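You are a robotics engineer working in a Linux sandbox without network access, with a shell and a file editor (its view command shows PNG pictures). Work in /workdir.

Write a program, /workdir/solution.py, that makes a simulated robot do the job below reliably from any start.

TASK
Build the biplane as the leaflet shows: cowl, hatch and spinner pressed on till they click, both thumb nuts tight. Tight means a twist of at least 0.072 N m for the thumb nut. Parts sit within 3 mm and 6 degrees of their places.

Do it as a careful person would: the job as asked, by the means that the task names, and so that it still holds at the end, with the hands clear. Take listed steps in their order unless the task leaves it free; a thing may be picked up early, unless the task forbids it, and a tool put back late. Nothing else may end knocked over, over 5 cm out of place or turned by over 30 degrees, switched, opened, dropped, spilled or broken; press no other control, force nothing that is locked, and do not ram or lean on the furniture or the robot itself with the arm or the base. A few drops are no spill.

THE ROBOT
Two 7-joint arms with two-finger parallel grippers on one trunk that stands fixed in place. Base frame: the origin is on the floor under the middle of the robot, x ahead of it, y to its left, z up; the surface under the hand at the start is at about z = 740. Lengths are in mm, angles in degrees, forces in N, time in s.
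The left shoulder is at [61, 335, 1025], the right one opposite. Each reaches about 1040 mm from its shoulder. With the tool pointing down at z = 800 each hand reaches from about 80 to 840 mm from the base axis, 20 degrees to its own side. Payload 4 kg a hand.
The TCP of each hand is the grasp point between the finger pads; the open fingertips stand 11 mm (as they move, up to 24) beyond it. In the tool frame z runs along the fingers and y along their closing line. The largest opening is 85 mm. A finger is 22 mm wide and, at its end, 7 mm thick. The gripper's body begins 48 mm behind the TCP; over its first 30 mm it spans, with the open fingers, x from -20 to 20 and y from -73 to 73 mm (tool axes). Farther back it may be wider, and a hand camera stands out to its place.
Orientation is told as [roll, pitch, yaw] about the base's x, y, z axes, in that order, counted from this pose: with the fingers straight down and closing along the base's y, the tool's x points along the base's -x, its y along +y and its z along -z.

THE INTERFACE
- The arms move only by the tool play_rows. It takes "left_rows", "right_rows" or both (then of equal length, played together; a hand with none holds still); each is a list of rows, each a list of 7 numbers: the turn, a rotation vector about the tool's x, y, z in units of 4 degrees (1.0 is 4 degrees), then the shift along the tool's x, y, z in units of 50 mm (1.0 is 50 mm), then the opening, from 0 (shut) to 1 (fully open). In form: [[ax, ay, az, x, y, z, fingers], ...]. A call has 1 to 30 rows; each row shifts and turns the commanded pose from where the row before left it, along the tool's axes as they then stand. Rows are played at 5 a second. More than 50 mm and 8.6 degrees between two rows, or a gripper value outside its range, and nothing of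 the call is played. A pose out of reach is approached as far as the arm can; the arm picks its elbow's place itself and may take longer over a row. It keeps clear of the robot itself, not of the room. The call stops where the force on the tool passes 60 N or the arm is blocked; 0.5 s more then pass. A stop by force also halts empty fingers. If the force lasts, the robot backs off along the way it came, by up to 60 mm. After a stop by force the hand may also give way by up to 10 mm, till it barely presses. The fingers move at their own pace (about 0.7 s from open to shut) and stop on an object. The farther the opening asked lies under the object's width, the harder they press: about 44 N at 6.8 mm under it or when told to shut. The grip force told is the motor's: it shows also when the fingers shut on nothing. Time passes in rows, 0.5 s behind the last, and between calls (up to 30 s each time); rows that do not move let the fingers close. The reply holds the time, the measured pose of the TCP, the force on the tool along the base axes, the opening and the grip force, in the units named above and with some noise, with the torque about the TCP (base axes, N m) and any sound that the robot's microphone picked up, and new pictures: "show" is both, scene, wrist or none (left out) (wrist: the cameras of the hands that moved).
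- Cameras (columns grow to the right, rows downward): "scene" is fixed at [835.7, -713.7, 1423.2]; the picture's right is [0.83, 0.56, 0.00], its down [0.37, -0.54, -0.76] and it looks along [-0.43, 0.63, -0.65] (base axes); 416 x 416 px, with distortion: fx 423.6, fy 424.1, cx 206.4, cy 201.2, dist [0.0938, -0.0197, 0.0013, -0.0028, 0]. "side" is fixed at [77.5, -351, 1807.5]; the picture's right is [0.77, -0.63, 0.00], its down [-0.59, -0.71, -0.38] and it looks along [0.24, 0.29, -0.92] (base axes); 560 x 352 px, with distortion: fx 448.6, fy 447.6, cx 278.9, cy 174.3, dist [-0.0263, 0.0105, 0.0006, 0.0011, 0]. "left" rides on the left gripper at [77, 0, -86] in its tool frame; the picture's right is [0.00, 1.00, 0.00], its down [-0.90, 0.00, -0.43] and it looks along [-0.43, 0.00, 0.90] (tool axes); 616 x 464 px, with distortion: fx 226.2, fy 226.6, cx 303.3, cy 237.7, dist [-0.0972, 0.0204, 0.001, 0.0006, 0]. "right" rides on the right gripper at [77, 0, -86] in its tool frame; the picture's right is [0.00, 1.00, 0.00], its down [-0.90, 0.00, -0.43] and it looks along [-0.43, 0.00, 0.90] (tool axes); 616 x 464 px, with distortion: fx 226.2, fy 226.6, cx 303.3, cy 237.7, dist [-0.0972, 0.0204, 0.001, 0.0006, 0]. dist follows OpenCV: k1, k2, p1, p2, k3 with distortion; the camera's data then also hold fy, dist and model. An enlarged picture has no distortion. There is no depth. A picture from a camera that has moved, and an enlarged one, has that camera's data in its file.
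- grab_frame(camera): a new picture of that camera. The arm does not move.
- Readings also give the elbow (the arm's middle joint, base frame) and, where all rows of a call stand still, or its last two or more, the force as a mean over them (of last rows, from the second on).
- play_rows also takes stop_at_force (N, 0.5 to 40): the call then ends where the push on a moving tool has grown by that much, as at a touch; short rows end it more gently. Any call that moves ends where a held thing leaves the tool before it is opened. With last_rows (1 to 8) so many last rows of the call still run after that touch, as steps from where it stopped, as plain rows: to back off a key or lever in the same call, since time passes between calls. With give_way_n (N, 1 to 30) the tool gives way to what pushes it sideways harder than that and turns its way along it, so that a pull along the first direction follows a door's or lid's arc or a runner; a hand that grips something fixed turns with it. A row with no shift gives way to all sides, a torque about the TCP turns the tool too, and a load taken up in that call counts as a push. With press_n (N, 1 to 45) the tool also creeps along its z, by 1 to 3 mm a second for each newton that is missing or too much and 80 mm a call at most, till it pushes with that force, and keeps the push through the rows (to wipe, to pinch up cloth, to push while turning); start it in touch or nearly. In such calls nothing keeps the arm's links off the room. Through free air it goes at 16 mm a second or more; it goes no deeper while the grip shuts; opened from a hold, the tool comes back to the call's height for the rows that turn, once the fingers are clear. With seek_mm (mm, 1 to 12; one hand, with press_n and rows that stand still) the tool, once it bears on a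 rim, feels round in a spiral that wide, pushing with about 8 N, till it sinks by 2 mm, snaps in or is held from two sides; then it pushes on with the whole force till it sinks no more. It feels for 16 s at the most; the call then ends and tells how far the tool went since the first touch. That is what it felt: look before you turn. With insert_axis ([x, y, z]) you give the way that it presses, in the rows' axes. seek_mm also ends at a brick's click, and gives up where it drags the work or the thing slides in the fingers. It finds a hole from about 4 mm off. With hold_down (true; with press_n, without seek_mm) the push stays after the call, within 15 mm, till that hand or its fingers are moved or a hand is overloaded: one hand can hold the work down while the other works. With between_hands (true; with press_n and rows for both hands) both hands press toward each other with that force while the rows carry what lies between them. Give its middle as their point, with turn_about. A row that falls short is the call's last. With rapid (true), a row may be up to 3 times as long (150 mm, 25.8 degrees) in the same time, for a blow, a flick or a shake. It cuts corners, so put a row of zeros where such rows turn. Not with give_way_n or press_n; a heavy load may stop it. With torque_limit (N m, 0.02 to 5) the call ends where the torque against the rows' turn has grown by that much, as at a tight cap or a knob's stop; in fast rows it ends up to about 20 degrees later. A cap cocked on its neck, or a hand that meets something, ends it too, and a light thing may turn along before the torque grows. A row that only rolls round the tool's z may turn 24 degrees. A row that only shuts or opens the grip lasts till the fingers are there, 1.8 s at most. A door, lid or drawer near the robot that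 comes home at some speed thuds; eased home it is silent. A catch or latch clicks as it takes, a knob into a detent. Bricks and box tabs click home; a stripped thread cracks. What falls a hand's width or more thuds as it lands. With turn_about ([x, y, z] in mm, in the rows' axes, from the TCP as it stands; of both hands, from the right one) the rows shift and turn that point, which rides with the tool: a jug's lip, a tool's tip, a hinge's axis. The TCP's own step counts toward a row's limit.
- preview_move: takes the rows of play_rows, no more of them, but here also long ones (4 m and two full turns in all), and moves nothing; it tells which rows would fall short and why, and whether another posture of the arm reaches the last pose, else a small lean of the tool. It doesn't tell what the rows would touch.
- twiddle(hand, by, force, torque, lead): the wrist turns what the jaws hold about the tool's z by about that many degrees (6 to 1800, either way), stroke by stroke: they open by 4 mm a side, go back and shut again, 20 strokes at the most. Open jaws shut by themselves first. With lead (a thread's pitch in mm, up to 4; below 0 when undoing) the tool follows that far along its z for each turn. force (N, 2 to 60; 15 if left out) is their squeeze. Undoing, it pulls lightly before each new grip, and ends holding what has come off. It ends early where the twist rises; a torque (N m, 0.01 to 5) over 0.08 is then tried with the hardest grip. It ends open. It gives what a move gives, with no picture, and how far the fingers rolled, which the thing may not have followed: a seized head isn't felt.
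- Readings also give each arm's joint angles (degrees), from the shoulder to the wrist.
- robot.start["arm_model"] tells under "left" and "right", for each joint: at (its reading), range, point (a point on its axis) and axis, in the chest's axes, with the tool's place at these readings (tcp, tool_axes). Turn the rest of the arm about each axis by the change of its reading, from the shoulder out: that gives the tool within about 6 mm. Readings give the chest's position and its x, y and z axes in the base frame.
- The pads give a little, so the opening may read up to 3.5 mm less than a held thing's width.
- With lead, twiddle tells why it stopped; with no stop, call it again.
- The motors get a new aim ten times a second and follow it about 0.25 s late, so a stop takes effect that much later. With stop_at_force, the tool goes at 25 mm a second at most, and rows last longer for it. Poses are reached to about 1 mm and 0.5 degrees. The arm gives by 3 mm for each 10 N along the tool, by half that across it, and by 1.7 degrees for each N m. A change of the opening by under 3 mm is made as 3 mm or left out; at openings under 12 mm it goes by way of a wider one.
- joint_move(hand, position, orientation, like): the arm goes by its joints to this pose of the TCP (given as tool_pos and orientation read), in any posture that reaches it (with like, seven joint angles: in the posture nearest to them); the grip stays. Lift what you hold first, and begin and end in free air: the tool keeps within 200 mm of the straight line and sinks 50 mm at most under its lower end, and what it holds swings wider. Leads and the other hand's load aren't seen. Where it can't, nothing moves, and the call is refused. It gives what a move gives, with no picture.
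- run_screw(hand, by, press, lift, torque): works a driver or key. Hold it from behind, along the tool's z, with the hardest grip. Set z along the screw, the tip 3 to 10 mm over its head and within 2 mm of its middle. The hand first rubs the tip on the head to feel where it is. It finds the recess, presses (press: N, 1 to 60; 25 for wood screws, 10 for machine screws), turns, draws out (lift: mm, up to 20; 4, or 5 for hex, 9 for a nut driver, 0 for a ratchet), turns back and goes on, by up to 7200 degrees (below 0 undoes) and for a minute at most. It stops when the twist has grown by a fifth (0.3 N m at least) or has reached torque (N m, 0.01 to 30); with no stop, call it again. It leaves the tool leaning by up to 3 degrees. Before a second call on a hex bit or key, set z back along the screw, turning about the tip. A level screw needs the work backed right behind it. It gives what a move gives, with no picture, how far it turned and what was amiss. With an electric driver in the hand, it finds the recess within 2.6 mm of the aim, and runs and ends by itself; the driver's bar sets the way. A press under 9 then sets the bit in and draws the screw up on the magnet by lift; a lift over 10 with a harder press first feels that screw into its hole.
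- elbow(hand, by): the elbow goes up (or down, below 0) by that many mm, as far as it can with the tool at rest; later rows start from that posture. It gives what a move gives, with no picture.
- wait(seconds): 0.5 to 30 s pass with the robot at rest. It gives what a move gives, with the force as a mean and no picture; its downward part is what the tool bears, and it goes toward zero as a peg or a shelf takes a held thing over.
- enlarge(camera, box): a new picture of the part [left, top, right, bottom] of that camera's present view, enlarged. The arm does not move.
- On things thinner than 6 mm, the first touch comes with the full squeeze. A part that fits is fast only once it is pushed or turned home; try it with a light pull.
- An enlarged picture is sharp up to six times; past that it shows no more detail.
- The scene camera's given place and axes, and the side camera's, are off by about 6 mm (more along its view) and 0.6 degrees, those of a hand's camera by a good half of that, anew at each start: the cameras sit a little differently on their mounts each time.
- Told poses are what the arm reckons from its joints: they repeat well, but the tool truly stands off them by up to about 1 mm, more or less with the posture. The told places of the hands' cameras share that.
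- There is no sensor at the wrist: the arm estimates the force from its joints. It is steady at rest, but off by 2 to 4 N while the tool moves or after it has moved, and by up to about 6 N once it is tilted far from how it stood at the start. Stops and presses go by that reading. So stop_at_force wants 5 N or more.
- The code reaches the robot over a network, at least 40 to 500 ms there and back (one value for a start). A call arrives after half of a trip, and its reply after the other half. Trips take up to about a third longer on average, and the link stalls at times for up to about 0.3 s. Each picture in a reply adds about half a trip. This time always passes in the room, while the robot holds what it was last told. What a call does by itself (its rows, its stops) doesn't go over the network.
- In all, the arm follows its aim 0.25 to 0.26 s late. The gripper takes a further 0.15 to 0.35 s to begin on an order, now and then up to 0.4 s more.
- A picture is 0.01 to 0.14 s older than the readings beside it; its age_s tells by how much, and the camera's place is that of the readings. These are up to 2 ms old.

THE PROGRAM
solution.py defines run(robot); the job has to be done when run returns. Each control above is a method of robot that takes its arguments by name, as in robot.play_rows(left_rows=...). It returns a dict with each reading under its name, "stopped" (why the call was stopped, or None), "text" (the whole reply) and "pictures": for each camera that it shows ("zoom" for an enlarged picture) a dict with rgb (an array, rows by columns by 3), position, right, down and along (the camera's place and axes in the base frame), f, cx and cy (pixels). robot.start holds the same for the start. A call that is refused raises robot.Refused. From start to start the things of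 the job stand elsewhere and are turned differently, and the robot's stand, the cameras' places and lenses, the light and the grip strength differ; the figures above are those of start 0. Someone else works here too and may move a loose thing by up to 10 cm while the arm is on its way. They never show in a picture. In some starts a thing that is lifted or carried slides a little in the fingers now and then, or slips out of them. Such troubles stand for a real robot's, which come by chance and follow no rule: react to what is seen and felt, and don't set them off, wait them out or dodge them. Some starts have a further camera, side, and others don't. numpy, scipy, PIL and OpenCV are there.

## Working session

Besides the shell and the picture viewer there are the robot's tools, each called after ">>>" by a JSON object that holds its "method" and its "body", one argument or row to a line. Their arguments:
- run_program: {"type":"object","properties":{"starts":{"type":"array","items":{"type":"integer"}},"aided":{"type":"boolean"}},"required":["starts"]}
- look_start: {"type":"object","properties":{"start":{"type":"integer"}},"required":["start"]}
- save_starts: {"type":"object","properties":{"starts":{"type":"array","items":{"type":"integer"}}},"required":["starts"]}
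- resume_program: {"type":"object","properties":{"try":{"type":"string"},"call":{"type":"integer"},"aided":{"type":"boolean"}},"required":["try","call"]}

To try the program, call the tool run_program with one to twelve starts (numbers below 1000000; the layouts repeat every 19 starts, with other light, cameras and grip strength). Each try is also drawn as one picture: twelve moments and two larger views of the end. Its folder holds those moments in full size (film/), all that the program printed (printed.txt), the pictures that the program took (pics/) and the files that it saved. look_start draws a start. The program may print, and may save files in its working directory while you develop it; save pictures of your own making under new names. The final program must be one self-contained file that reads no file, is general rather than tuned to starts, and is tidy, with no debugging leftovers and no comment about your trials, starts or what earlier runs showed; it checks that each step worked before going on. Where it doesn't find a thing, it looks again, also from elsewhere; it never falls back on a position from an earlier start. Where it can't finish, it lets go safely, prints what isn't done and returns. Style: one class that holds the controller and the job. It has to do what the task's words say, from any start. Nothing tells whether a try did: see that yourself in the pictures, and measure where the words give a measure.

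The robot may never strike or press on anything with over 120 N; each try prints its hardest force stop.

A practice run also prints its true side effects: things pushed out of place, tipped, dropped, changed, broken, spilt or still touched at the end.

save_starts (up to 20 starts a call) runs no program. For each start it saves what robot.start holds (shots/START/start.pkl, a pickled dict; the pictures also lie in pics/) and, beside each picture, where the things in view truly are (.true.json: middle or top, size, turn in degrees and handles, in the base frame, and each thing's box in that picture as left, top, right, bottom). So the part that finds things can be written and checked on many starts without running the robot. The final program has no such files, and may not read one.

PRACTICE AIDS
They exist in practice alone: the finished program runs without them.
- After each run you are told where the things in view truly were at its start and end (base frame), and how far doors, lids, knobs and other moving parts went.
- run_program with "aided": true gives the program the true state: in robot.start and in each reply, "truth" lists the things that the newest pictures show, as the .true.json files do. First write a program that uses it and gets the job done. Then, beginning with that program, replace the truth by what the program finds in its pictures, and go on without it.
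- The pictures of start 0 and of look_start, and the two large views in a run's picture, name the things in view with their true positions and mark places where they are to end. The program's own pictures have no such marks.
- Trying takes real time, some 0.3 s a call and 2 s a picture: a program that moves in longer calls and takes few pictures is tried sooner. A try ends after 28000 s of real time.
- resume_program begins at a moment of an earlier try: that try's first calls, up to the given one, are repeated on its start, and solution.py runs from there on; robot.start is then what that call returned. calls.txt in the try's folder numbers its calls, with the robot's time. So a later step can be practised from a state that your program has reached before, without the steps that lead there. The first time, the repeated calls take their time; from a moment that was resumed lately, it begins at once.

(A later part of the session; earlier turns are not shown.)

View /workdir/tmp/m.png

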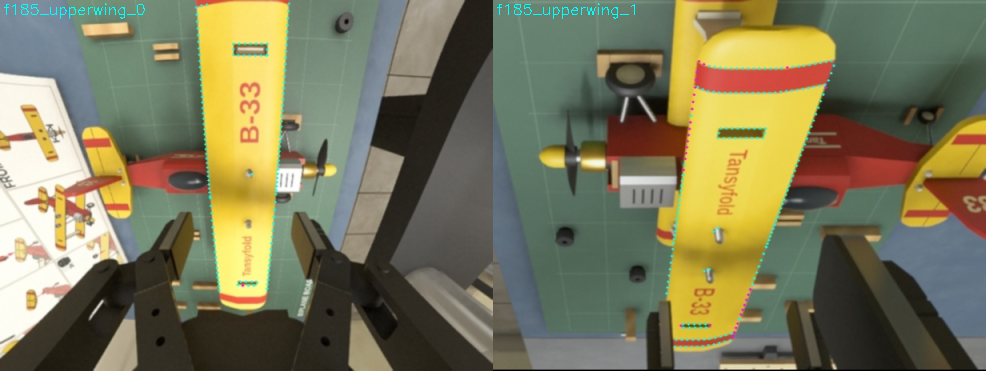

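```bash
cd /workdir && wc -l src/*.py && cat src/f_job.py
```

```text
   651 src/a_geom.py
   194 src/b_motion.py
   283 src/c_vision.py
   266 src/d_search.py
   622 src/e_handle.py
   214 src/f_job.py
  2230 total

    # ------------------------------------------------------------------------------------ the job

    def find_plane(self):
        """Looks where the plane stands after a mishap: in its chocks, or else about where it was."""
        views = list(islice(self.look_round(apply(self.plane, (50, 0, 70)), 240), 2))
        guesses = [(self.board, (3, 3, 0.4, 0.3, 0.3, 1))]
        guesses += [(self.plane @ frame(yaw=yaw), (6, 6, 2, 3, 1, 4)) for yaw in (0, -10, 10, -20, 20)]
        best = Fit(self.plane)
        for guess, spread in guesses if views else ():
            self.move_plane(guess)
            fit = self.fit(views, "fuselage", guess, spread)
            fit = self.fit(views, "fuselage", fit.pose, np.divide(spread, 2))
            if fit.score > max(GOOD_FIT, best.score + 0.03):
                best = fit
            if best.score > 0.9:
                break
        self.move_plane(best.pose)

    def put_plane_back(self):
        """Lifts the plane by its fuselage and stands it in its chocks again."""
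        for hand, yaw in product(self.nearer_hands(self.plane[:3, 3]), (180, 0)):
            grip = frame(64, 0, 44, yaw) @ DOWN @ frame(z=-fingertip(38))
            self.park(self.other(hand))
            self.opening[hand] = 60
            if self.travel(hand, self.plane @ grip @ frame(z=-45), [self.plane @ grip, self.board @ grip]):
                self.require(self.move(hand, self.plane @ grip, 4, stop_at_force=8), "the fingers met the plane")
                self.set_fingers(hand, 0)
                for goal in (raised(self.aim[hand], 16), raised(self.board @ grip, 14), self.board @ grip):
                    self.move(hand, goal, 1.5)
                self.move_plane(self.board)
                self.set_fingers(hand, 60)
                self.withdraw(hand)
                return

    def recover(self):
        self.clear_hands()
        self.find_plane()
        for _ in range(2):
            if not self.in_chocks(self.plane):
                self.put_plane_back()
                self.find_plane()

    def seen_at_seat(self, hand, name, watched):
        """Looks for a part that has been let go at its seat, and takes note of its pose there."""
        self.rest(hand)
        views, seat = self.sight(hand, name, self.poses[name], watched)
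        for spread in ((1.5, 1.5, 1.5, 2, 2, 2), (4, 4, 4, 6, 6, 6)):
            fit = self.fit(views, name, seat, spread, frame(*middle_at(name, seat)))
            if fit.score >= GOOD_FIT:
                self.poses[name] = fit.pose
                return True
        return False

    def seen_from_side(self, name, hands=HANDS):
        for hand in hands:
            self.park(self.other(hand))
            if self.watch(hand, name, self.poses[name]) and self.seen_at_seat(hand, name, False):
                return True
        return False

    def misplacement(self, name, pose):
        """How far a part with this pose lies short of its seat, how far off it otherwise, and how much turned."""
        stood, offset = self.carrier(name)
        shift = middle_at(name, inv(stood @ offset) @ pose) - middle_of(name)
        short = max(0, -shift @ PARTS[name].way)
        return short, norm(shift + np.multiply(PARTS[name].way, short)), turn_between(name, stood @ offset, pose)

    def is_on(self, name, pose):
        short, off, turn = self.misplacement(name, pose)
        return np.hypot(short, off) < 3 and turn < 5

    def is_caught(self, name, pose):
        """Whether a part has entered its seat, but has yet to be pushed, clicked or screwed home."""
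        part, (short, off, turn) = PARTS[name], self.misplacement(name, pose)
        loose = not self.fast and (part.click or is_nut(name) or short > part.short)
        return loose and (short < part.short + 1 or has_entered(name, short)) and off < 3 and turn < 9

    def settle_upper_wing(self):
        """Makes sure that both struts' tabs are in the upper wing's slots."""
        for allowed in (1.9, 2.5, 2.8, 2.8, 2.8):
            error = inv(self.plane @ PARTS["upper wing"].seat) @ self.poses["upper wing"]
            gap, hand = max((apply(error, (0, 108 * side, 0))[2], each) for each, side in HANDS.items())
            if not allowed < gap < 10:
                break
            self.straighten(hand)
            self.require(self.seen_from_side("upper wing", (hand, self.other(hand))), "the upper wing is not seen")
        self.require(gap < 2.8, "a strut is not in its slot in the upper wing")

    def check_seat(self, name, hand=None, watched=False):
        """Finds how a part sits on the plane.  What has clicked or got tight is there, even unseen."""
        if not (hand and self.seen_at_seat(hand, name, watched) or self.seen_from_side(name) or self.fast):
            self.lose(name)
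            raise RuntimeError(f"the {name} is not to be seen on the plane")
        if name == "upper wing":
            self.settle_upper_wing()

    def let_go(self, hand, watched=False):
        """Leaves a part on the plane, a nut once it is tight, and looks how it sits."""
        name = self.held[hand].name
        (self.screw_down if is_nut(name) else self.release)(hand)
        self.withdraw(hand)
        self.check_seat(name, hand, watched and not is_nut(name))

    def take_up(self, name):
        """Gets a part into a hand so that it can be mounted, and gives that hand and its plan.  If it lies
        badly for that, it may only be laid better; then there are none."""
        lying = self.poses[name]
        choice = self.choose(name, self.plans(name, lying, self.plane @ PARTS[name].seat))
        if choice:
            self.pick(choice[0], name, *choice[1:])
            return choice[:2]
        stubborn = is_flat(name) or len(self.tried) > 4
        taken = self.turn_over(name) if stubborn and awkwardness(name, lying[2, :3]) > 45 else None
        if not (taken or self.shift(name) or self.nudge(name)):
            self.lose(name)
            raise RuntimeError(f"no hand can get at the {name}")
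        return taken

    def clear_nuts(self):
        """Takes a nut from where the wings would cover it; False if there is none to take."""
        return any(self.shift(nut) for nut in list(filter(is_nut, self.poses))
                   if clearance([self.poses[nut][:3, 3] + (0, 0, 116)], self.finished_plane(), 65) < 65)

    def push_home(self, name):
        """Grips a part that is caught in its seat, and pushes or screws it the rest of the way."""
        choice = self.choose(name, self.plans(name, self.poses[name], self.plane @ PARTS[name].seat))
        self.require(choice, f"no hand can get at the {name}")
        hand, short = choice[0], self.misplacement(name, self.poses[name])[0]
        self.grasp(hand, name, *choice[1:])
        if not is_nut(name):
            self.drive_home(hand, shifted(self.aim[hand], self.way_in(name) * short))
        self.let_go(hand)

    def attempt(self, name):
        """One go at a part, from wherever an earlier one has left it."""
        if "wing" in name and self.clear_nuts():
            return
        if not self.is_caught(name, self.poses[name]):
            if self.fast or self.is_on(name, self.poses[name]):
                self.check_seat(name)
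            elif taken := self.take_up(name):
                self.let_go(taken[0], self.insert(*taken))
            else:
                return
        if self.is_caught(name, self.poses[name]):
            self.push_home(name)
        short = self.misplacement(name, self.poses[name])[0]
        self.require(self.fast or self.is_on(name, self.poses[name]), f"the {name} does not sit in its place")
        self.require(self.fast or not PARTS[name].click or short < 1, f"the {name} has not clicked on")
        if name == "propeller":     # the spinner will push it the rest of the way
            self.poses[name] = shifted(self.poses[name], self.way_in(name) * short)
        self.mounted.append(name)

    def clear_hands(self):
        """Lets go of what a hand still holds, and takes both hands away from the work."""
        for hand in sorted(HANDS, key=lambda each: each in self.held):
            load = self.held.get(hand)
            if load and any(test(load.name, self.tool(hand) @ load.pose) for test in (self.is_on, self.is_caught)):
                self.release(hand)
                self.withdraw(hand)
            elif load:
                self.lay_down(hand)
            elif self.tool(hand)[2, 3] < self.passing_height(hand, self.tool(hand)):
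                self.set_fingers(hand, max(self.opening[hand], self.width(hand) + 6))
                self.withdraw(hand)
            self.park(hand)

    def mount(self, name):
        self.clicked = self.fast = troubled = False
        self.tried = []
        for _ in range(20):
            try:
                if troubled:
                    self.recover()
                troubled = False
                if not (self.search(name) or self.search(name)):
                    print(f"The {name} is not to be found.")
                    return False
                self.attempt(name)
            except (RuntimeError, self.robot.Refused) as trouble:
                print(f"{name}: {trouble}")
                troubled = True
            if name in self.mounted:
                return True
        return False

    def prepare(self):
        """Finds the board and how the cameras sit on the hands."""
        self.require(self.find_board(), "the board is not to be found")
        self.require(all(self.calibrate(hand) for hand in HANDS), "the fuselage is not to be made out")

    def persist(self, step):
        """Tries a step up to three times; False if it never worked."""
        for _ in range(3):
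            try:
                step()
                return True
            except (RuntimeError, self.robot.Refused) as trouble:
                print(f"{step.__name__}: {trouble}")
        return False

    def build(self):
        if self.persist(self.prepare):
            for name in PARTS:
                if not self.mount(name):
                    break
            self.persist(self.clear_hands)
        left = [name for name in PARTS if name not in self.mounted]
        print("Not done: " + ", ".join(left) if left else "The biplane is built.")


def run(robot):
    BiplaneBuilder(robot).build()
```

```bash
cd /workdir && cat src/e_handle.py
```

```text
    # ---------------------------------------------------------------------------- taking a part

    def corners(self, name, pose):
        return apply(pose, PARTS[name].shape.corners)

    def room(self, name, tool, width, margin):
        """By how much the fingers can open round a part of this width; 0 if the hand does not fit."""
        things = self.scene(name) + [(GROUND, self.board)]

        def fits(opening):
            return clearance(apply(tool, hand_points(min(round(opening), FULL_OPENING))), things, 3) >= margin

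        if not fits(width) or clearance(points_of(things), [(WRIST, tool)], 3) < margin:
            return 0
        return next((gap for gap in (16, 10, 6) if fits(width + gap)), 0)

    def plans(self, name, lying, seat=None, beside=None, spare=False):
        """The ways to take a part as it lies and to bring it to its seat, best first, one from each side.
        Either may be None: that end is then in the air, where there may be another hand's grip beside it."""
        part, grips = PARTS[name], [grip for grip in grips_of(name) if grip.spare or not spare]
        tools, costs = np.array([grip.tool for grip in grips]), np.array([grip.cost for grip in grips])
        facing = (part.holds[0].pose @ DOWN)[:3, 0]     # the side on which the hand's camera had best be
        if is_nut(name) and lying is not None:          # so that the other camera sees it between the fingers
            facing = (0, HANDS[self.nearer_hands(lying[:3, 3])[0]], 0)
        options = []
        for pose, target in product(*([None] if each is None else [each @ turn for turn in part.alike]
                                      for each in (lying, seat))):
            cost = costs.copy()
            for end, most in ((pose, 62), (target, part.lean)):
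                if end is not None:
                    lean = angle_between((end @ tools)[:, :3, 2], DOWNWARD)
                    cost += np.where(lean < most, 0.4 * lean, np.inf)
            if target is not None:
                cost += 10 * (1 - (target @ tools)[:, :3, 0] @ seat[:3, :3] @ facing)
            if beside is not None:
                cost += 0.5 * angle_between(tools[:, :3, 2], beside.tool[:3, 2])
            options += [(cost[i], grips[i], pose, target) for i in np.flatnonzero(cost < np.inf)]
        options.sort(key=lambda option: option[0])
        rooms, offered = {}, []

        def room(end, grip, margin):
            if end is None:
                return 16
            key = ((end @ grip.tool).round(1) + 0).tobytes(), margin
            if key not in rooms:
                rooms[key] = self.room(name, end @ grip.tool, grip.width, margin)
            return rooms[key]

        for margin, seat_margin, least in ((2, 0.9, 10), (0.9, 0.9, 6), (0.9, -0.3, 6)):
            for _, grip, pose, target in options:
                turns = np.concatenate([(end @ grip.tool)[:3, :3] for end in (pose, target) if end is not None])
                if any(np.abs(turns - each).max() < 0.1 for each in offered):
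                    continue
                gap = room(target, grip, seat_margin) and room(pose, grip, margin)
                if gap >= least and (beside is None or hands_apart(grip, beside)):
                    offered.append(turns)
                    yield Plan(grip, pose, target, gap)

    def behind(self, tool, width):
        """The nearest pose behind this one from which the hand can go straight up."""
        poses = [tool @ frame(z=-back) for back in (45, 75, 110)]
        points = hand_points(min(round(width) + 6, FULL_OPENING)) + (0, 0, 4)
        return next((pose for pose in poses if not hidden(apply(pose, points), (0, 0, 1e6), self.scene()).any()),
                    poses[0])

    def choose(self, name, plans, hands=None):
        """The first plan that an arm can follow, with that hand and its route; None if there is none.  Those
        of a kind that has been tried twice are put back."""
        def kind(plan):
            lean = angle_between((plan.pose @ plan.grip.tool)[:3, 2], DOWNWARD)
            return round(awkwardness(name, plan.pose[2, :3]) / 30), round(lean / 15), plan.grip.width

        hands = hands or self.nearer_hands(self.poses[name][:3, 3], name)
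        for hand in filter(self.wound_up, hands):
            self.park(hand)
        while batch := list(islice(plans, 8)):
            for hand, plan in product(hands, sorted(batch, key=lambda each: self.tried.count(kind(each)) // 2)):
                self.park(self.other(hand))
                grasp = plan.pose @ plan.grip.tool
                later = None if plan.target is None else self.deepest(name, plan.target @ plan.grip.tool)
                legs = self.route(hand, self.behind(grasp, plan.grip.width + plan.gap), [grasp], later)
                if legs:
                    self.tried.append(kind(plan))
                    return hand, plan, legs
        return None

    def approach(self, hand, plan, legs):
        self.opening[hand] = min(plan.grip.width + plan.gap, FULL_OPENING)
        legs = legs + [(plan.pose @ plan.grip.tool @ frame(z=-45), None)]
        self.require(self.follow(hand, legs), "the arm did not get to the part")
        self.rest(hand)

    def close_on(self, hand, name, pose, grip):
        """Goes in from just behind a part and grips it."""
        grasp = pose @ grip.tool
        self.move(hand, grasp @ frame(z=-35))
        if not self.move(hand, grasp, 4, stop_at_force=8):
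            for each in [each for each in self.poses if each not in self.mounted and PARTS[each].stand is None]:
                self.lose(each)
            raise RuntimeError(f"the fingers met something on their way to the {name}")
        self.set_fingers(hand, 0)
        self.require(max(1.5, grip.width - 4) < self.width(hand) < grip.width + min(4, 1 + grip.width / 8),
                     f"the fingers missed the {name}")
        x, _, z = (inv(self.tool(hand)) @ grasp)[:3, 3]
        self.held[hand] = Load(name, frame(x, 0, z) @ inv(grip.tool), self.width(hand))

    def grasp(self, hand, name, plan, legs):
        """Grips a part by a plan, after a last look at it from close by."""
        self.approach(hand, plan, legs)
        view, middle = self.look(hand, self.corners(name, plan.pose)), frame(*middle_at(name, plan.pose))
        fit = self.fit([view], name, plan.pose, (2.5, 2.5, 0.3, 0.2, 0.2, 3), middle)
        if fit.score < 0.75:
            leaning = self.fit([view], name, plan.pose, (2.5, 2.5, 0.8, 4, 4, 4), middle)
            fit = leaning if leaning.score > fit.score + 0.12 else fit
        self.lose(name)
        out_of_sight = fit.doubt == np.inf
        self.require(fit.score >= GOOD_FIT or out_of_sight, f"the {name} is not where it was")
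        self.close_on(hand, name, fit.pose, plan.grip)
        del self.lost[name]

    def way_out(self, hand):
        """The shift that takes a gripped part off its peg or seat, or from under what hangs over it."""
        name, held, width = self.held[hand]
        part, pose = PARTS[name], self.aim[hand] @ held
        places = [self.plane @ part.seat] + ([self.board @ part.stand] if part.way == AFT else [])
        if any(norm((pose - place)[:3, 3]) < part.depth + 3 for place in places):
            return self.way_in(name) * -max(18, part.depth + 4)
        points = np.r_[apply(pose, part.shape.points), apply(self.aim[hand], hand_points(round(width)))]
        others = points_of(self.scene())

        def covered(shift):
            return any(hidden(others, (0, 0, -1e6), [(part.shape, shifted(pose, shift + play))]).any()
                       for play in ring((0, 0, 0), 2, count=6))

        def free(shift):
            return min(clearance(points + shift * (share, share, 1), self.scene(), 10) for share in (0.3, 0.6, 1))

        for distance in (15, 30, 45, 70) if covered(np.zeros(3)) else ():
            shifts = [shift for shift in ring((0, 0, 3), distance, count=12) if not covered(shift) and free(shift) > 0]
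            if shifts:
                return max(shifts, key=free)
        return np.zeros(3)

    def pick(self, hand, name, plan, legs):
        self.grasp(hand, name, plan, legs)
        start, shift = self.aim[hand], self.way_out(hand)
        for goal in (raised(start, shift[2]), shifted(start, shift), raised(shifted(start, shift), 24)):
            if not np.allclose(goal, self.aim[hand]):
                self.move(hand, goal, 3.5)

    # ------------------------------------------------------------------ bettering how a part lies

    def finished_plane(self):
        """The (shape, pose) of the parts as they will sit on the plane."""
        return [(part.shape, self.plane @ part.seat) for part in PARTS.values()]

    def free_spots(self, hand):
        """Three places on the mat, handy for this hand, with much room round them now and later."""
        things, home = self.scene() + self.finished_plane(), (430, HANDS[hand] * 150, self.board[2, 3])
        spots = [apply(self.board, (x, y, 0)) for x in range(-100, 161, 20) for y in range(-340, 341, 20)]
        spots.sort(key=lambda spot: 0.1 * norm(spot - home)
                   - clearance([spot + (0, 0, z) for z in (5, 30, 116)], things, 80))
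        chosen = []
        for spot in spots:
            if len(chosen) < 3 and all(norm(spot - each) > 70 for each in chosen):
                chosen.append(spot)
        return chosen

    def resting_places(self, hand):
        """The poses in which a hand's load can be laid down, best first.  A wing goes back on its rests."""
        name, held, width = self.held[hand]
        part, places = PARTS[name], []
        if name.endswith(("wing", "tailplane")) and angle_between(inv(held)[2, :3], DOWNWARD) < 50:
            places.append((-1, self.board @ part.stand))
        for (rank, spot), (cost, pose) in product(enumerate(self.free_spots(hand)), ways_down(name, held, width)):
            places += [(cost + 8 * rank + abs(spin) / 30, frame(*spot, heading(self.aim[hand] @ DOWN) + spin) @ pose)
                       for spin in range(-150, 181, 30)]
        for cost, place in sorted(places, key=lambda entry: entry[0]):
            tool, load = place @ inv(held), apply(place, part.shape.points)
            points = np.r_[load, apply(tool, hand_points(round(width) + 10))]
            if (self.room(name, tool, width, 0) and (cost < 0 or clearance(load, self.scene()) > 8)
                    and all(clearance(points + (0, 0, z), self.scene(), 6) > 5 for z in range(20, 140, 12))):
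                yield place

    def lay_down(self, hand):
        """Lowers what the hand holds onto a free place, or else where it is, and lets go."""
        name, held, _ = self.held[hand]
        self.park(self.other(hand))
        blocked = []
        for place in islice(self.resting_places(hand), 120):
            goal, spot = place @ inv(held), middle_at(name, place)
            legs = all(norm(spot - each) > 50 for each in blocked) and self.route(hand, raised(goal, 15), [goal])
            if legs and self.follow(hand, legs[:-1]):
                if self.move(hand, raised(goal, 15), 5, stop_at_force=10):
                    break
                blocked.append(spot)
        else:
            goal = raised(self.aim[hand], self.board[2, 3] - self.aim[hand][2, 3])
        self.rest(hand)
        self.push(hand, raised(goal, -4))
        self.release(hand)
        self.lose(name)
        self.withdraw(hand)

    def shift(self, name):
        """Lays a part down in a better posture or on a better place; False if no hand can get at it."""
        def cost(plan):
            down = min(cost for cost, _ in ways_down(name, inv(plan.grip.tool), plan.grip.width))
            lean = angle_between((plan.pose @ plan.grip.tool)[:3, 2], DOWNWARD)
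            return down + plan.grip.cost / 2 + lean / 8 - plan.gap

        choice = self.choose(name, iter(sorted(self.plans(name, self.poses[name]), key=cost)))
        if choice:
            hand, plan, legs = choice
            self.pick(hand, name, plan, legs)
            self.lay_down(hand)
        return choice is not None

    def sweeps(self, name):
        """The ways to push a part into the open with the shut fingers, best first: the tool's pose behind
        it, and the push."""
        part = PARTS[name].shape, self.poses[name]
        points, middle = apply(part[1], part[0].points), middle_at(name, part[1])
        things, fingers = self.scene(name) + [(GROUND, self.board)], hand_points(0)
        level, top, touching, sweeps = self.ground(middle), points[:, 2].max(), clearance(points, things, 0), []
        for yaw in range(0, 360, 20):
            way = frame(yaw=yaw)[:3, 0]
            if min(clearance(points + way * far, things) for far in range(8, 41, 8)) < touching - 0.5:
                continue
            merit = clearance(points + way * 40, self.scene(name), 40) - max(beyond_mat(
                apply(inv(self.board), middle + way * 40)), -30)
            for turn, lean in product(range(0, 360, 90), (0, 30, -30, 55)):
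                tool = frame(yaw=yaw + turn, pitch=lean) @ DOWN
                cloud = apply(tool, fingers)
                tips = cloud[cloud[:, 2] < cloud[:, 2].min() + 3]
                for height in np.arange(level + 1, max(top - 2, level + 1.1), 4):
                    place = np.r_[middle[:2] - tips.mean(axis=0)[:2], height - tips[:, 2].min()]
                    low = (cloud + place)[cloud[:, 2] + place[2] < top + 2]
                    place -= way * ((low @ way).max() - (points @ way).min() + 3)
                    swept = np.concatenate([cloud + place + way * far for far in range(0, 46, 5)])
                    if clearance(swept, things, 3) > 1.5 and clearance(swept, [part], 0) < -1.2:
                        sweeps.append((merit - abs(lean) / 3 - (height - level), shifted(tool, place), way * 45))
                        break
        return [sweep[1:] for sweep in sorted(sweeps, key=lambda sweep: -sweep[0])]

    def nudge(self, name):
        """Pushes a part that no grip fits round into the open; False if that cannot be done either."""
        def kind(push):
            return tuple(np.rint(push / 45))

        sweeps = sorted(self.sweeps(name), key=lambda sweep: self.tried.count(kind(sweep[1])))
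        for hand, (start, push) in product(self.nearer_hands(self.poses[name][:3, 3]), sweeps[:40]):
            self.park(self.other(hand))
            self.opening[hand] = 0.0
            if self.travel(hand, start @ frame(z=-35), [start, shifted(start, push)]):
                self.tried.append(kind(push))
                self.poses[name] = shifted(self.poses[name], push)
                self.lose(name)
                if self.move(hand, start, 4, stop_at_force=8):
                    self.move(hand, shifted(start, push), 3, stop_at_force=8)
                self.withdraw(hand)
                return True
        return False

    def meetings(self, giver, plan):
        """The poses in the air in which a hand can hold out its load for the other to take it by a plan."""
< truncated lines 268-367 >
...as seen.  In its chocks it stands level, and if it has gone
        lengthwise by more than its play, the board has slid with it."""
        if self.in_chocks(pose):
            pose = frame(*pose[:2, 3], self.board[2, 3], heading(pose))
            along = (inv(self.board) @ pose)[0, 3]
            slide = self.board[:3, 0] * (along - np.clip(along, -1.5, 1.5))
            self.board = shifted(self.board, slide)
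            for name in set(self.poses) - set(self.mounted):
                self.poses[name] = shifted(self.poses[name], slide)
        for name in self.mounted:
            self.poses[name] = pose @ inv(self.plane) @ self.poses[name]
        self.plane = pose

    def in_chocks(self, pose):
        _, across, height, roll, _, yaw = to_step(inv(self.board) @ pose)
        return abs(across) < 6 and height < 2 and abs(roll) < 1.5 and abs(yaw) < 2

    def watch(self, hand, name, pose, seat=None):
        """Brings this free hand's camera to where it sees a part from the side, clear of the other hand,
        which may be about to take it from this pose to a seat; False if it cannot."""
        other = self.other(hand)
        body = hand_shape(round(self.width(other)), None)
        busy = [(body, self.tool(other)), (PARTS[name].shape, pose)]
        if seat is not None:
            busy.append((body, seat @ inv(pose) @ self.tool(other)))
        options = []
        for swing, tilt in product((0, 25, -25), (22, 8)):
            yaw = heading(self.plane) + HANDS[hand] * (swing - 90)
            tool = self.viewpoint(hand, middle_at(name, pose), 310, yaw, tilt, 38)
            view = self.planned_view(hand, tool)
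            seen, _ = self.edge_points(view, PARTS[name].shape, pose, self.in_the_way(view, name), 1)
            if clearance(apply(tool, hand_points(FULL_OPENING)), busy + self.scene()) >= 20:
                options.append((len(seen) * (1 - abs(swing) / 200) * (1 + tilt / 60), tool))
        self.opening[hand] = FULL_OPENING
        options.sort(key=lambda option: -option[0])
        return any(self.travel(hand, tool) for _, tool in options)

    def look_at_seat(self, hand, name, pose):
        """A picture of a part and of the edges that lie nearest to its seat, both lengthwise and across."""
        onto, (stood, offset) = PARTS[name].onto, self.carrier(name)
        view = self.planned_view(hand, self.tool(hand))
        points, directions = self.edge_points(view, shape_of(onto), stood, self.in_the_way(view, onto), 1)
        order = np.argsort(norm(points - middle_at(name, offset), axis=1))
        marks = [points[order[np.abs(directions[order, axis]) > 0.8][:80]] for axis in (0, 1)]
        return self.look(hand, np.r_[self.corners(name, pose), apply(stood, np.concatenate(marks))], 6)

    def sight(self, hand, name, pose, watched):
        """Pictures of a part at or near its seat, the more telling one first, and that seat, all as this hand's
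        arm reckons places."""
        onto, (stood, offset) = PARTS[name].onto, self.carrier(name)
        views = [self.look_at_seat(each, name, pose) for each in (hand, self.other(hand))[:1 + watched]]

        def fit(view, guess, play):
            spread = play, play, 0.4 if view.hand == hand else 0.8, 0.3, 0.3, play / 3
            return self.fit([view], onto, guess, spread, guess @ offset)

        for play in (1.5, 6):
            fits = [fit(view, stood, play) for view in views]
            seen = [each for each in fits if each.score >= GOOD_FIT + 0.05 and each.doubt < 1]
            if seen:
                break
        self.require(seen, f"the {onto} is not to be seen in its place")
        best = min(seen, key=lambda each: max(each.doubt, 0.6))
        fits = [each if each is best else fit(view, best.pose, 1.2) for view, each in zip(views, fits)]
        poses = [each.pose if each.score >= GOOD_FIT else best.pose for each in fits]
        stood = poses[0]
        views = [view._replace(camera=stood @ inv(each) @ view.camera) for view, each in zip(views, poses)]
        if onto in PARTS:
            self.move_plane(shifted(self.plane, ((stood - self.poses[onto]) @ offset)[:3, 3] * (1, 1, 0)))
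            self.poses[onto] = stood
        else:
            self.move_plane(stood)
        seat = levelled(stood @ offset) if is_nut(name) else stood @ offset
        return views if best is fits[0] else views[::-1], seat

    def measure_load(self, hand, views, unsure=False):
        """Finds how the part really lies in the fingers, where it may have slid or turned."""
        load, tool = self.held[hand], next(view.tool for view in views if view.hand == hand)
        pads = tool @ frame(z=fingertip(load.width) - 6)
        swivel = 0.05 if is_nut(load.name) else 1      # a nut's lean is not to be seen in the dark
        rocking = 5 if unsure or load.width > 40 else 0.6      # what is held by its thin edges can also rock
        skew = 4 if unsure else 0.8

        def fit(guess, spread):
            return self.fit(views, load.name, guess, np.repeat((1, swivel), 3) * spread, pads)

        best = first = fit(tool @ load.pose, (2, 0.4, 2, 0.4, 3, 0.4))
        for turn in (0, -14, 14, -30, 30) if first.score < 0.78 else ():
            rough = fit(pads @ frame(pitch=turn * swivel) @ inv(pads) @ tool @ load.pose, (5, 0.5, 5, rocking, 7, skew))
            fine = fit(rough.pose, (1, 0.3, 1, rocking / 4, 1.5, skew / 3))
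            if fine.score > first.score + 0.05 and fine.support > best.support:
                best = fine
        if views[0].hand != hand:       # its place is then wanted as the other camera has it
            other = self.fit(views[:1], load.name, best.pose, (1, 1, 1, 0.05, 0.05, 0.05), pads)
            best = best._replace(pose=other.pose) if other.score >= GOOD_FIT + 0.05 else best
        change = to_step(inv(pads) @ best.pose @ inv(tool @ load.pose) @ pads)
        slid = norm(change[:3]) > 3 or norm(change[3:]) > 4
        self.held[hand] = load._replace(pose=inv(tool) @ best.pose)
        self.require(best.score >= GOOD_FIT + (0.12 if slid else -0.05), f"the {load.name} is unclear in the fingers")

    def carrier_gave_way(self, hand, name):
        """Whether a part has tipped the plane instead of going into its slot."""
        onto, (stood, offset) = PARTS[name].onto, self.carrier(name)
        views = [self.look_at_seat(hand, name, stood @ offset)]
        fit = self.fit(views, onto, stood, (0.6, 1.5, 0.5, 2.5, 0.3, 0.5), self.plane)
        return fit.score < GOOD_FIT or ((stood - fit.pose) @ offset)[2, 3] > 2.5

    def drive_home(self, hand, goal):
        """Pushes the part in, feeling its way where it sticks, and gives how far it stays short of goal."""
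        name = self.held[hand].name
        part, way, left = PARTS[name], self.way_in(name), np.inf
        self.rest(hand)
        self.clicked = False
        for _ in range(6):
            self.push(hand, self.deepest(name, goal))
            before, left = left, (goal - self.tool(hand))[:3, 3] @ way
            if left < part.short or left > before - 1 or part.way[1] and not has_entered(name, left):
                break
            self.wiggle(hand, way, 1.6 if left > part.depth - 3 else 1.3 if part.click else 0.6)
        if part.click and (left < part.short or self.clicked):
            self.press(hand, goal, way, part.click)
            left = min(left, (goal - self.tool(hand))[:3, 3] @ way)
        self.move(hand, shifted(goal, -way * left), 5)
        return left

    def lower_upper_wing(self, hand, goal):
        """Like drive_home.  As the lower wings droop, the struts lean outward; so once on its studs the wing
        goes down at one end after the other, each time drawn to that side."""
        left = self.drive_home(hand, raised(goal, 11)) + 11
        if has_entered("upper wing", left):
            seat = goal @ self.held[hand].pose
            for y, z, roll in ((2, 7, 0), (2, 4.3, -1.4), (-2, 4.3, -1.4), (-2, 1.5, 0), (0, 1, 0)):
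                self.move(hand, seat @ frame(0, y, z, roll=roll) @ inv(seat) @ goal, 0.6)
        return left

    def feed(self, hand, goal):
        """Puts the part in from just before its seat; False if it did not enter.  What has entered is not
        pulled out again, as the plane might come along."""
        name = self.held[hand].name
        part = PARTS[name]
        for distance in (5, 2):
            self.rest(hand)
            self.move(hand, shifted(goal, -self.way_in(name) * (part.depth + distance)), 2)
        left = (self.lower_upper_wing if name == "upper wing" else self.drive_home)(hand, goal)
        entered = left < part.short or has_entered(name, left)
        return self.fast or entered and not (part.beyond < 0 and self.carrier_gave_way(hand, name))

    def insert(self, hand, plan):
        """Lines the part up by both cameras and puts it in; if it does not go, anew and a little aside."""
        name = self.held[hand].name
        part, way = PARTS[name], self.way_in(name)
        turn, goal = inv(self.plane @ part.seat) @ plan.target, plan.target @ inv(self.held[hand].pose)
        for unwind, forth in product((False, True), (1, -1, 0)):
            aside = self.plane[:3, :3] @ np.multiply(part.aside, (forth, 1, 1))
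            lookout = shifted(goal, aside - way * (part.depth + 12))
            if unwind and forth == 1:
                self.park(hand, True)
            if self.travel(hand, lookout, [self.deepest(name, goal)]):
                break
        else:
            raise RuntimeError("the arm did not get to the plane")
        watched = self.watch(self.other(hand), name, lookout @ self.held[hand].pose, plan.target)
        across = self.plane[:3, [axis for axis in (2, 0, 1) if not part.way[axis]]]
        for size, aside in product((1.1, 2.2), ((0, 0), (1, 0), (-1, 0), (0, 1), (0, -1))):
            self.rest(hand)
            views, seat = self.sight(hand, name, self.tool(hand) @ self.held[hand].pose, watched)
            self.measure_load(hand, views)
            goal = shifted(seat @ turn @ inv(self.held[hand].pose), across @ aside * size)
            self.require(self.room(name, goal, self.held[hand].width, -1 - size * any(aside)),
                         f"the {name} lies askew in the fingers")
            hover = shifted(goal, -way * (part.depth + 8))
            above = raised(hover, max(0, lookout[2, 3] - hover[2, 3]))
            self.require(self.follow(hand, [(above, None), (hover, None)]), "the arm did not get to the seat")
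            if self.feed(hand, goal):
                return watched
            self.move(hand, hover, 3)
            self.follow(hand, [(above, None), (lookout, None)])
        raise RuntimeError(f"the {name} does not go home")

    def release(self, hand):
        load = self.held.pop(hand)
        self.poses[load.name] = self.tool(hand) @ load.pose
        self.set_fingers(hand, load.width + np.clip(self.room(load.name, self.tool(hand), load.width, 0.5), 6, 10))

    def withdraw(self, hand):
        self.move(hand, self.behind(self.aim[hand], self.width(hand)), 8)

    def hold_plane(self, hand):
        """Grips the upper wing across its chord, near its tip, with the hand leaning away from the plane.  The
        grip also sets the wing square on its studs."""
        side, chord, wing = HANDS[hand], PARTS["upper wing"].holds[0].width, self.poses["upper wing"]
        tip, skew = frame(5, side * 136, 2), np.clip(heading(wing) - heading(self.plane), -1, 1)
        self.opening[hand] = chord + 18
        for lean in (45, 52, 38):
            grip = tip @ frame(yaw=-90 * side, pitch=-lean) @ DOWN @ frame(z=9 - fingertip(chord))
            tool = wing @ grip
            if self.room("upper wing", tool, chord, 2) and self.travel(hand, tool @ frame(z=-45), [tool]):
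                break
        else:
            raise RuntimeError(f"the {hand} hand cannot get at the upper wing")
        self.rest(hand)
        view = self.look(hand, apply(wing @ tip, box(-30, 30, -50, 30, 0, 6)))
        fit = self.fit([view], "upper wing", wing, (2, 1, 0.7, 0.1, 0.1, 0.2), wing @ tip)
        tool = (fit.pose if fit.score >= GOOD_FIT else wing) @ frame(yaw=-skew) @ grip
        self.move(hand, tool @ frame(z=-30))
        self.rest(hand)
        self.require(self.move(hand, tool, 4, stop_at_force=8), "the fingers met the upper wing")
        self.set_fingers(hand, 0)
        self.require(abs(self.width(hand) - chord) < 4, "the fingers missed the upper wing")

    def straighten(self, hand):
        """Takes the strut on this side by its edges, pushes the lower wing home with it and leans it inward, so
        that its tab passes under its slot in the upper wing."""
        name = hand + " strut"
        plans = (plan for plan in self.plans(name, self.plane @ PARTS[name].seat) if plan.grip.width > 10)
        choice = self.choose(name, plans, [hand])
        self.require(choice, f"no hand can get at the {name}")
        _, plan, legs = choice
        self.approach(hand, plan, legs)
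        self.close_on(hand, name, plan.pose, plan.grip)
        inward = self.way_in(hand + " wing")
        self.push(hand, shifted(self.aim[hand], inward * 7))
        foot = frame(*(self.tool(hand) @ self.held[hand].pose)[:3, 3] - inward, heading(self.plane))
        start = shifted(self.tool(hand), -inward)
        for lean in (0, 3.8, 1.5):
            self.move(hand, foot @ frame(roll=HANDS[hand] * lean) @ inv(foot) @ start, 0.3)
        self.release(hand)
        self.withdraw(hand)

    def screw_down(self, hand):
        """Runs a nut down its stud, till the wrist has felt the full twist twice in a row.  The other hand
        keeps the plane from turning along."""
        helper, start = self.other(hand), self.aim[hand]
        load = self.held[hand]
        self.hold_plane(helper)
        del self.held[hand]
        self.poses[load.name] = start @ load.pose
        stood, offset = self.carrier(load.name)
        thread = np.clip((self.poses[load.name] - stood @ offset)[2, 3] + 0.5, 0, THREAD)
        turned, stops = 0.0, 0
        for _ in range(14):
            self.note(self.robot.twiddle(hand=hand, by=90 if stops else 450, force=15, torque=TIGHT, lead=PITCH))
            self.aim[hand], self.opening[hand] = self.tool(hand), load.width + 9
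            turned += float(self.reading.get("fingers rolled") or 0)
            sunk = min(turned / 360 * PITCH, thread)
            self.poses[load.name] = raised(start @ load.pose, -sunk)
            stopped = self.reading["stopped"] or ""
            stops = stops + 1 if "torque" in stopped else 0
            if stops == 2 or "nothing" in stopped:
                break
            spin = heading(self.tool(hand) @ DOWN) - heading(start @ DOWN)
            self.move(hand, start @ frame(z=sunk, yaw=-spin), 2)
        self.fast = stops == 2
        self.set_fingers(helper, self.width(helper) + 18)
        self.withdraw(helper)
        self.require(self.fast, f"the {load.name} does not get tight")
```

```bash
cd /workdir && sed -n 264,370p src/e_handle.py
```

```text
        return False

    def meetings(self, giver, plan):
        """The poses in the air in which a hand can hold out its load for the other to take it by a plan."""
        name, held, _ = self.held[giver]
        first, last = inv(held), plan.grip.tool
        turn = np.eye(4)
        turn[:3, :3] = Rotation.align_vectors([(0, -HANDS[giver], 0), DOWNWARD], [
            (first - last)[:3, 2], (first + last)[:3, 2] - first[:3, 0] / 20], [100, 1])[0].as_matrix()
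        for pitch, y in product((0, 40, -40, 90, -90), (-170, 170, 0)):
            place = frame(440, self.board[1, 3] + y, self.board[2, 3] + max(225, 120 + size_of(name) / 2), pitch=pitch)
            pose = place @ turn @ frame(*-middle_of(name))
            points = [apply(pose @ tool, hand_points(FULL_OPENING)) for tool in (first, last)]
            if clearance(np.concatenate([*points, apply(pose, PARTS[name].shape.points)]), self.scene()) > 20:
                yield pose

    def takings(self, taker, name, beside):
        """The plans by which a hand can take a part over from the grip beside, and bring it to its seat."""
        plans = islice(self.plans(name, None, self.plane @ PARTS[name].seat, beside), 6)
        return (plan for plan in plans if self.route(taker, self.deepest(name, plan.target @ plan.grip.tool)))

    def hand_over(self, giver):
        """Passes a part to the other hand, and gives that hand's plan."""
        taker, (name, held, width) = self.other(giver), self.held[giver]
        plans = self.takings(taker, name, Grip(inv(held), width))
        for plan, pose in ((plan, pose) for plan in plans for pose in self.meetings(giver, plan)):
            grasp = pose @ plan.grip.tool
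            legs = self.route(taker, grasp @ frame(z=-130), [grasp], plan.target @ plan.grip.tool)
            if legs and self.travel(giver, pose @ inv(held), [pose @ inv(held) @ frame(z=-130)]):
                break
        else:
            raise RuntimeError(f"the hands cannot meet to turn the {name} over")
        self.opening[taker] = plan.grip.width + 16
        self.require(self.follow(taker, legs + [(grasp @ frame(z=-55), None)]), "the hands did not meet")
        self.rest(taker)
        pose = self.tool(giver) @ held
        self.measure_load(giver, [self.look(hand, self.corners(name, pose)) for hand in (taker, giver)], True)
        held = self.held[giver].pose
        self.require(hands_apart(plan.grip, Grip(inv(held), width), 0), f"the {name} lies askew in the fingers")
        self.close_on(taker, name, self.tool(giver) @ held, plan.grip)
        del self.held[giver]
        self.set_fingers(giver, width + 12)
        self.withdraw(giver)
        self.move(giver, self.aim[giver] @ frame(z=-85))
        self.park(giver)
        return plan

    def turn_over(self, name):
        """Takes up a part that lies the wrong way up with one hand, and takes it over with the other.
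        Gives that hand and its plan; None if it cannot be done."""
        for taker in self.nearer_hands(self.poses[name][:3, 3], name):
            giver = self.other(taker)
            self.park(giver)
            plans = islice(self.plans(name, self.poses[name], spare=True), 12)
            choice = self.choose(name, (plan for plan in plans if any(self.takings(taker, name, plan.grip))), [giver])
            if choice:
                self.pick(giver, name, *choice[1:])
                return taker, self.hand_over(giver)
        return None

    # --------------------------------------------------------------------------- putting a part on

    def way_in(self, name):
        return self.plane[:3, :3] @ PARTS[name].way

    def deepest(self, name, goal):
        """Where the push that brings a part to goal aims."""
        return shifted(goal, self.way_in(name) * PARTS[name].beyond)

    def push(self, hand, goal):
        """Creeps to goal; False if it touched something on the way."""
        distance = norm(goal[:3, 3] - self.aim[hand][:3, 3])
        return self.move(hand, goal, max(1.0, distance / 29), stop_at_force=TOUCH)

    def wiggle(self, hand, way, radius):
        """Feels for the way in: with a light push, it circles and turns to and fro."""
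        start, across = self.aim[hand], null_space([way])
        depth = 2.5 if way[2] < -0.5 else 1.0      # sideways the arm is stiffer, and the plane less firm
        legs = []
        for step in range(1, 25):
            angle, size = step * np.pi / 4, max(np.sin(step * np.pi / 24), 0) ** 0.7
            shift = way * min(step, depth) + across @ (np.cos(angle), np.sin(angle)) * radius * size
            rocking = from_step(np.r_[0, 0, 0, way @ start[:3, :3] * np.sin(angle * 2 / 3) * size * 1.5])
            legs.append((shifted(start, shift) @ rocking, None))
        self.follow(hand, legs)

    def press(self, hand, goal, way, limit):
        """Presses on step by step until a click is heard; gives up at the limit, in N, or past the goal."""
        idle, step = self.force(hand), 2.0 if way[2] < -0.5 else 0.7
        for _ in range(30):
            if self.clicked or (idle - self.force(hand)) @ way > limit or (self.tool(hand) - goal)[:3, 3] @ way > 5:
                break
            self.move(hand, shifted(self.aim[hand], way * step))
        self.fast = self.clicked

    def carrier(self, name):
        """The pose of the thing that takes a part, and the part's seat in that thing's frame."""
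        part = PARTS[name]
        if part.onto in PARTS:
            return self.poses[part.onto], inv(PARTS[part.onto].seat) @ part.seat
        return self.plane, part.seat

    def move_plane(self, pose):
        """Takes note of where the fuselage was seen.  In its chocks it stands level, and if it has gone
        lengthwise by more than its play, the board has slid with it."""
        if self.in_chocks(pose):
            pose = frame(*pose[:2, 3], self.board[2, 3], heading(pose))
```

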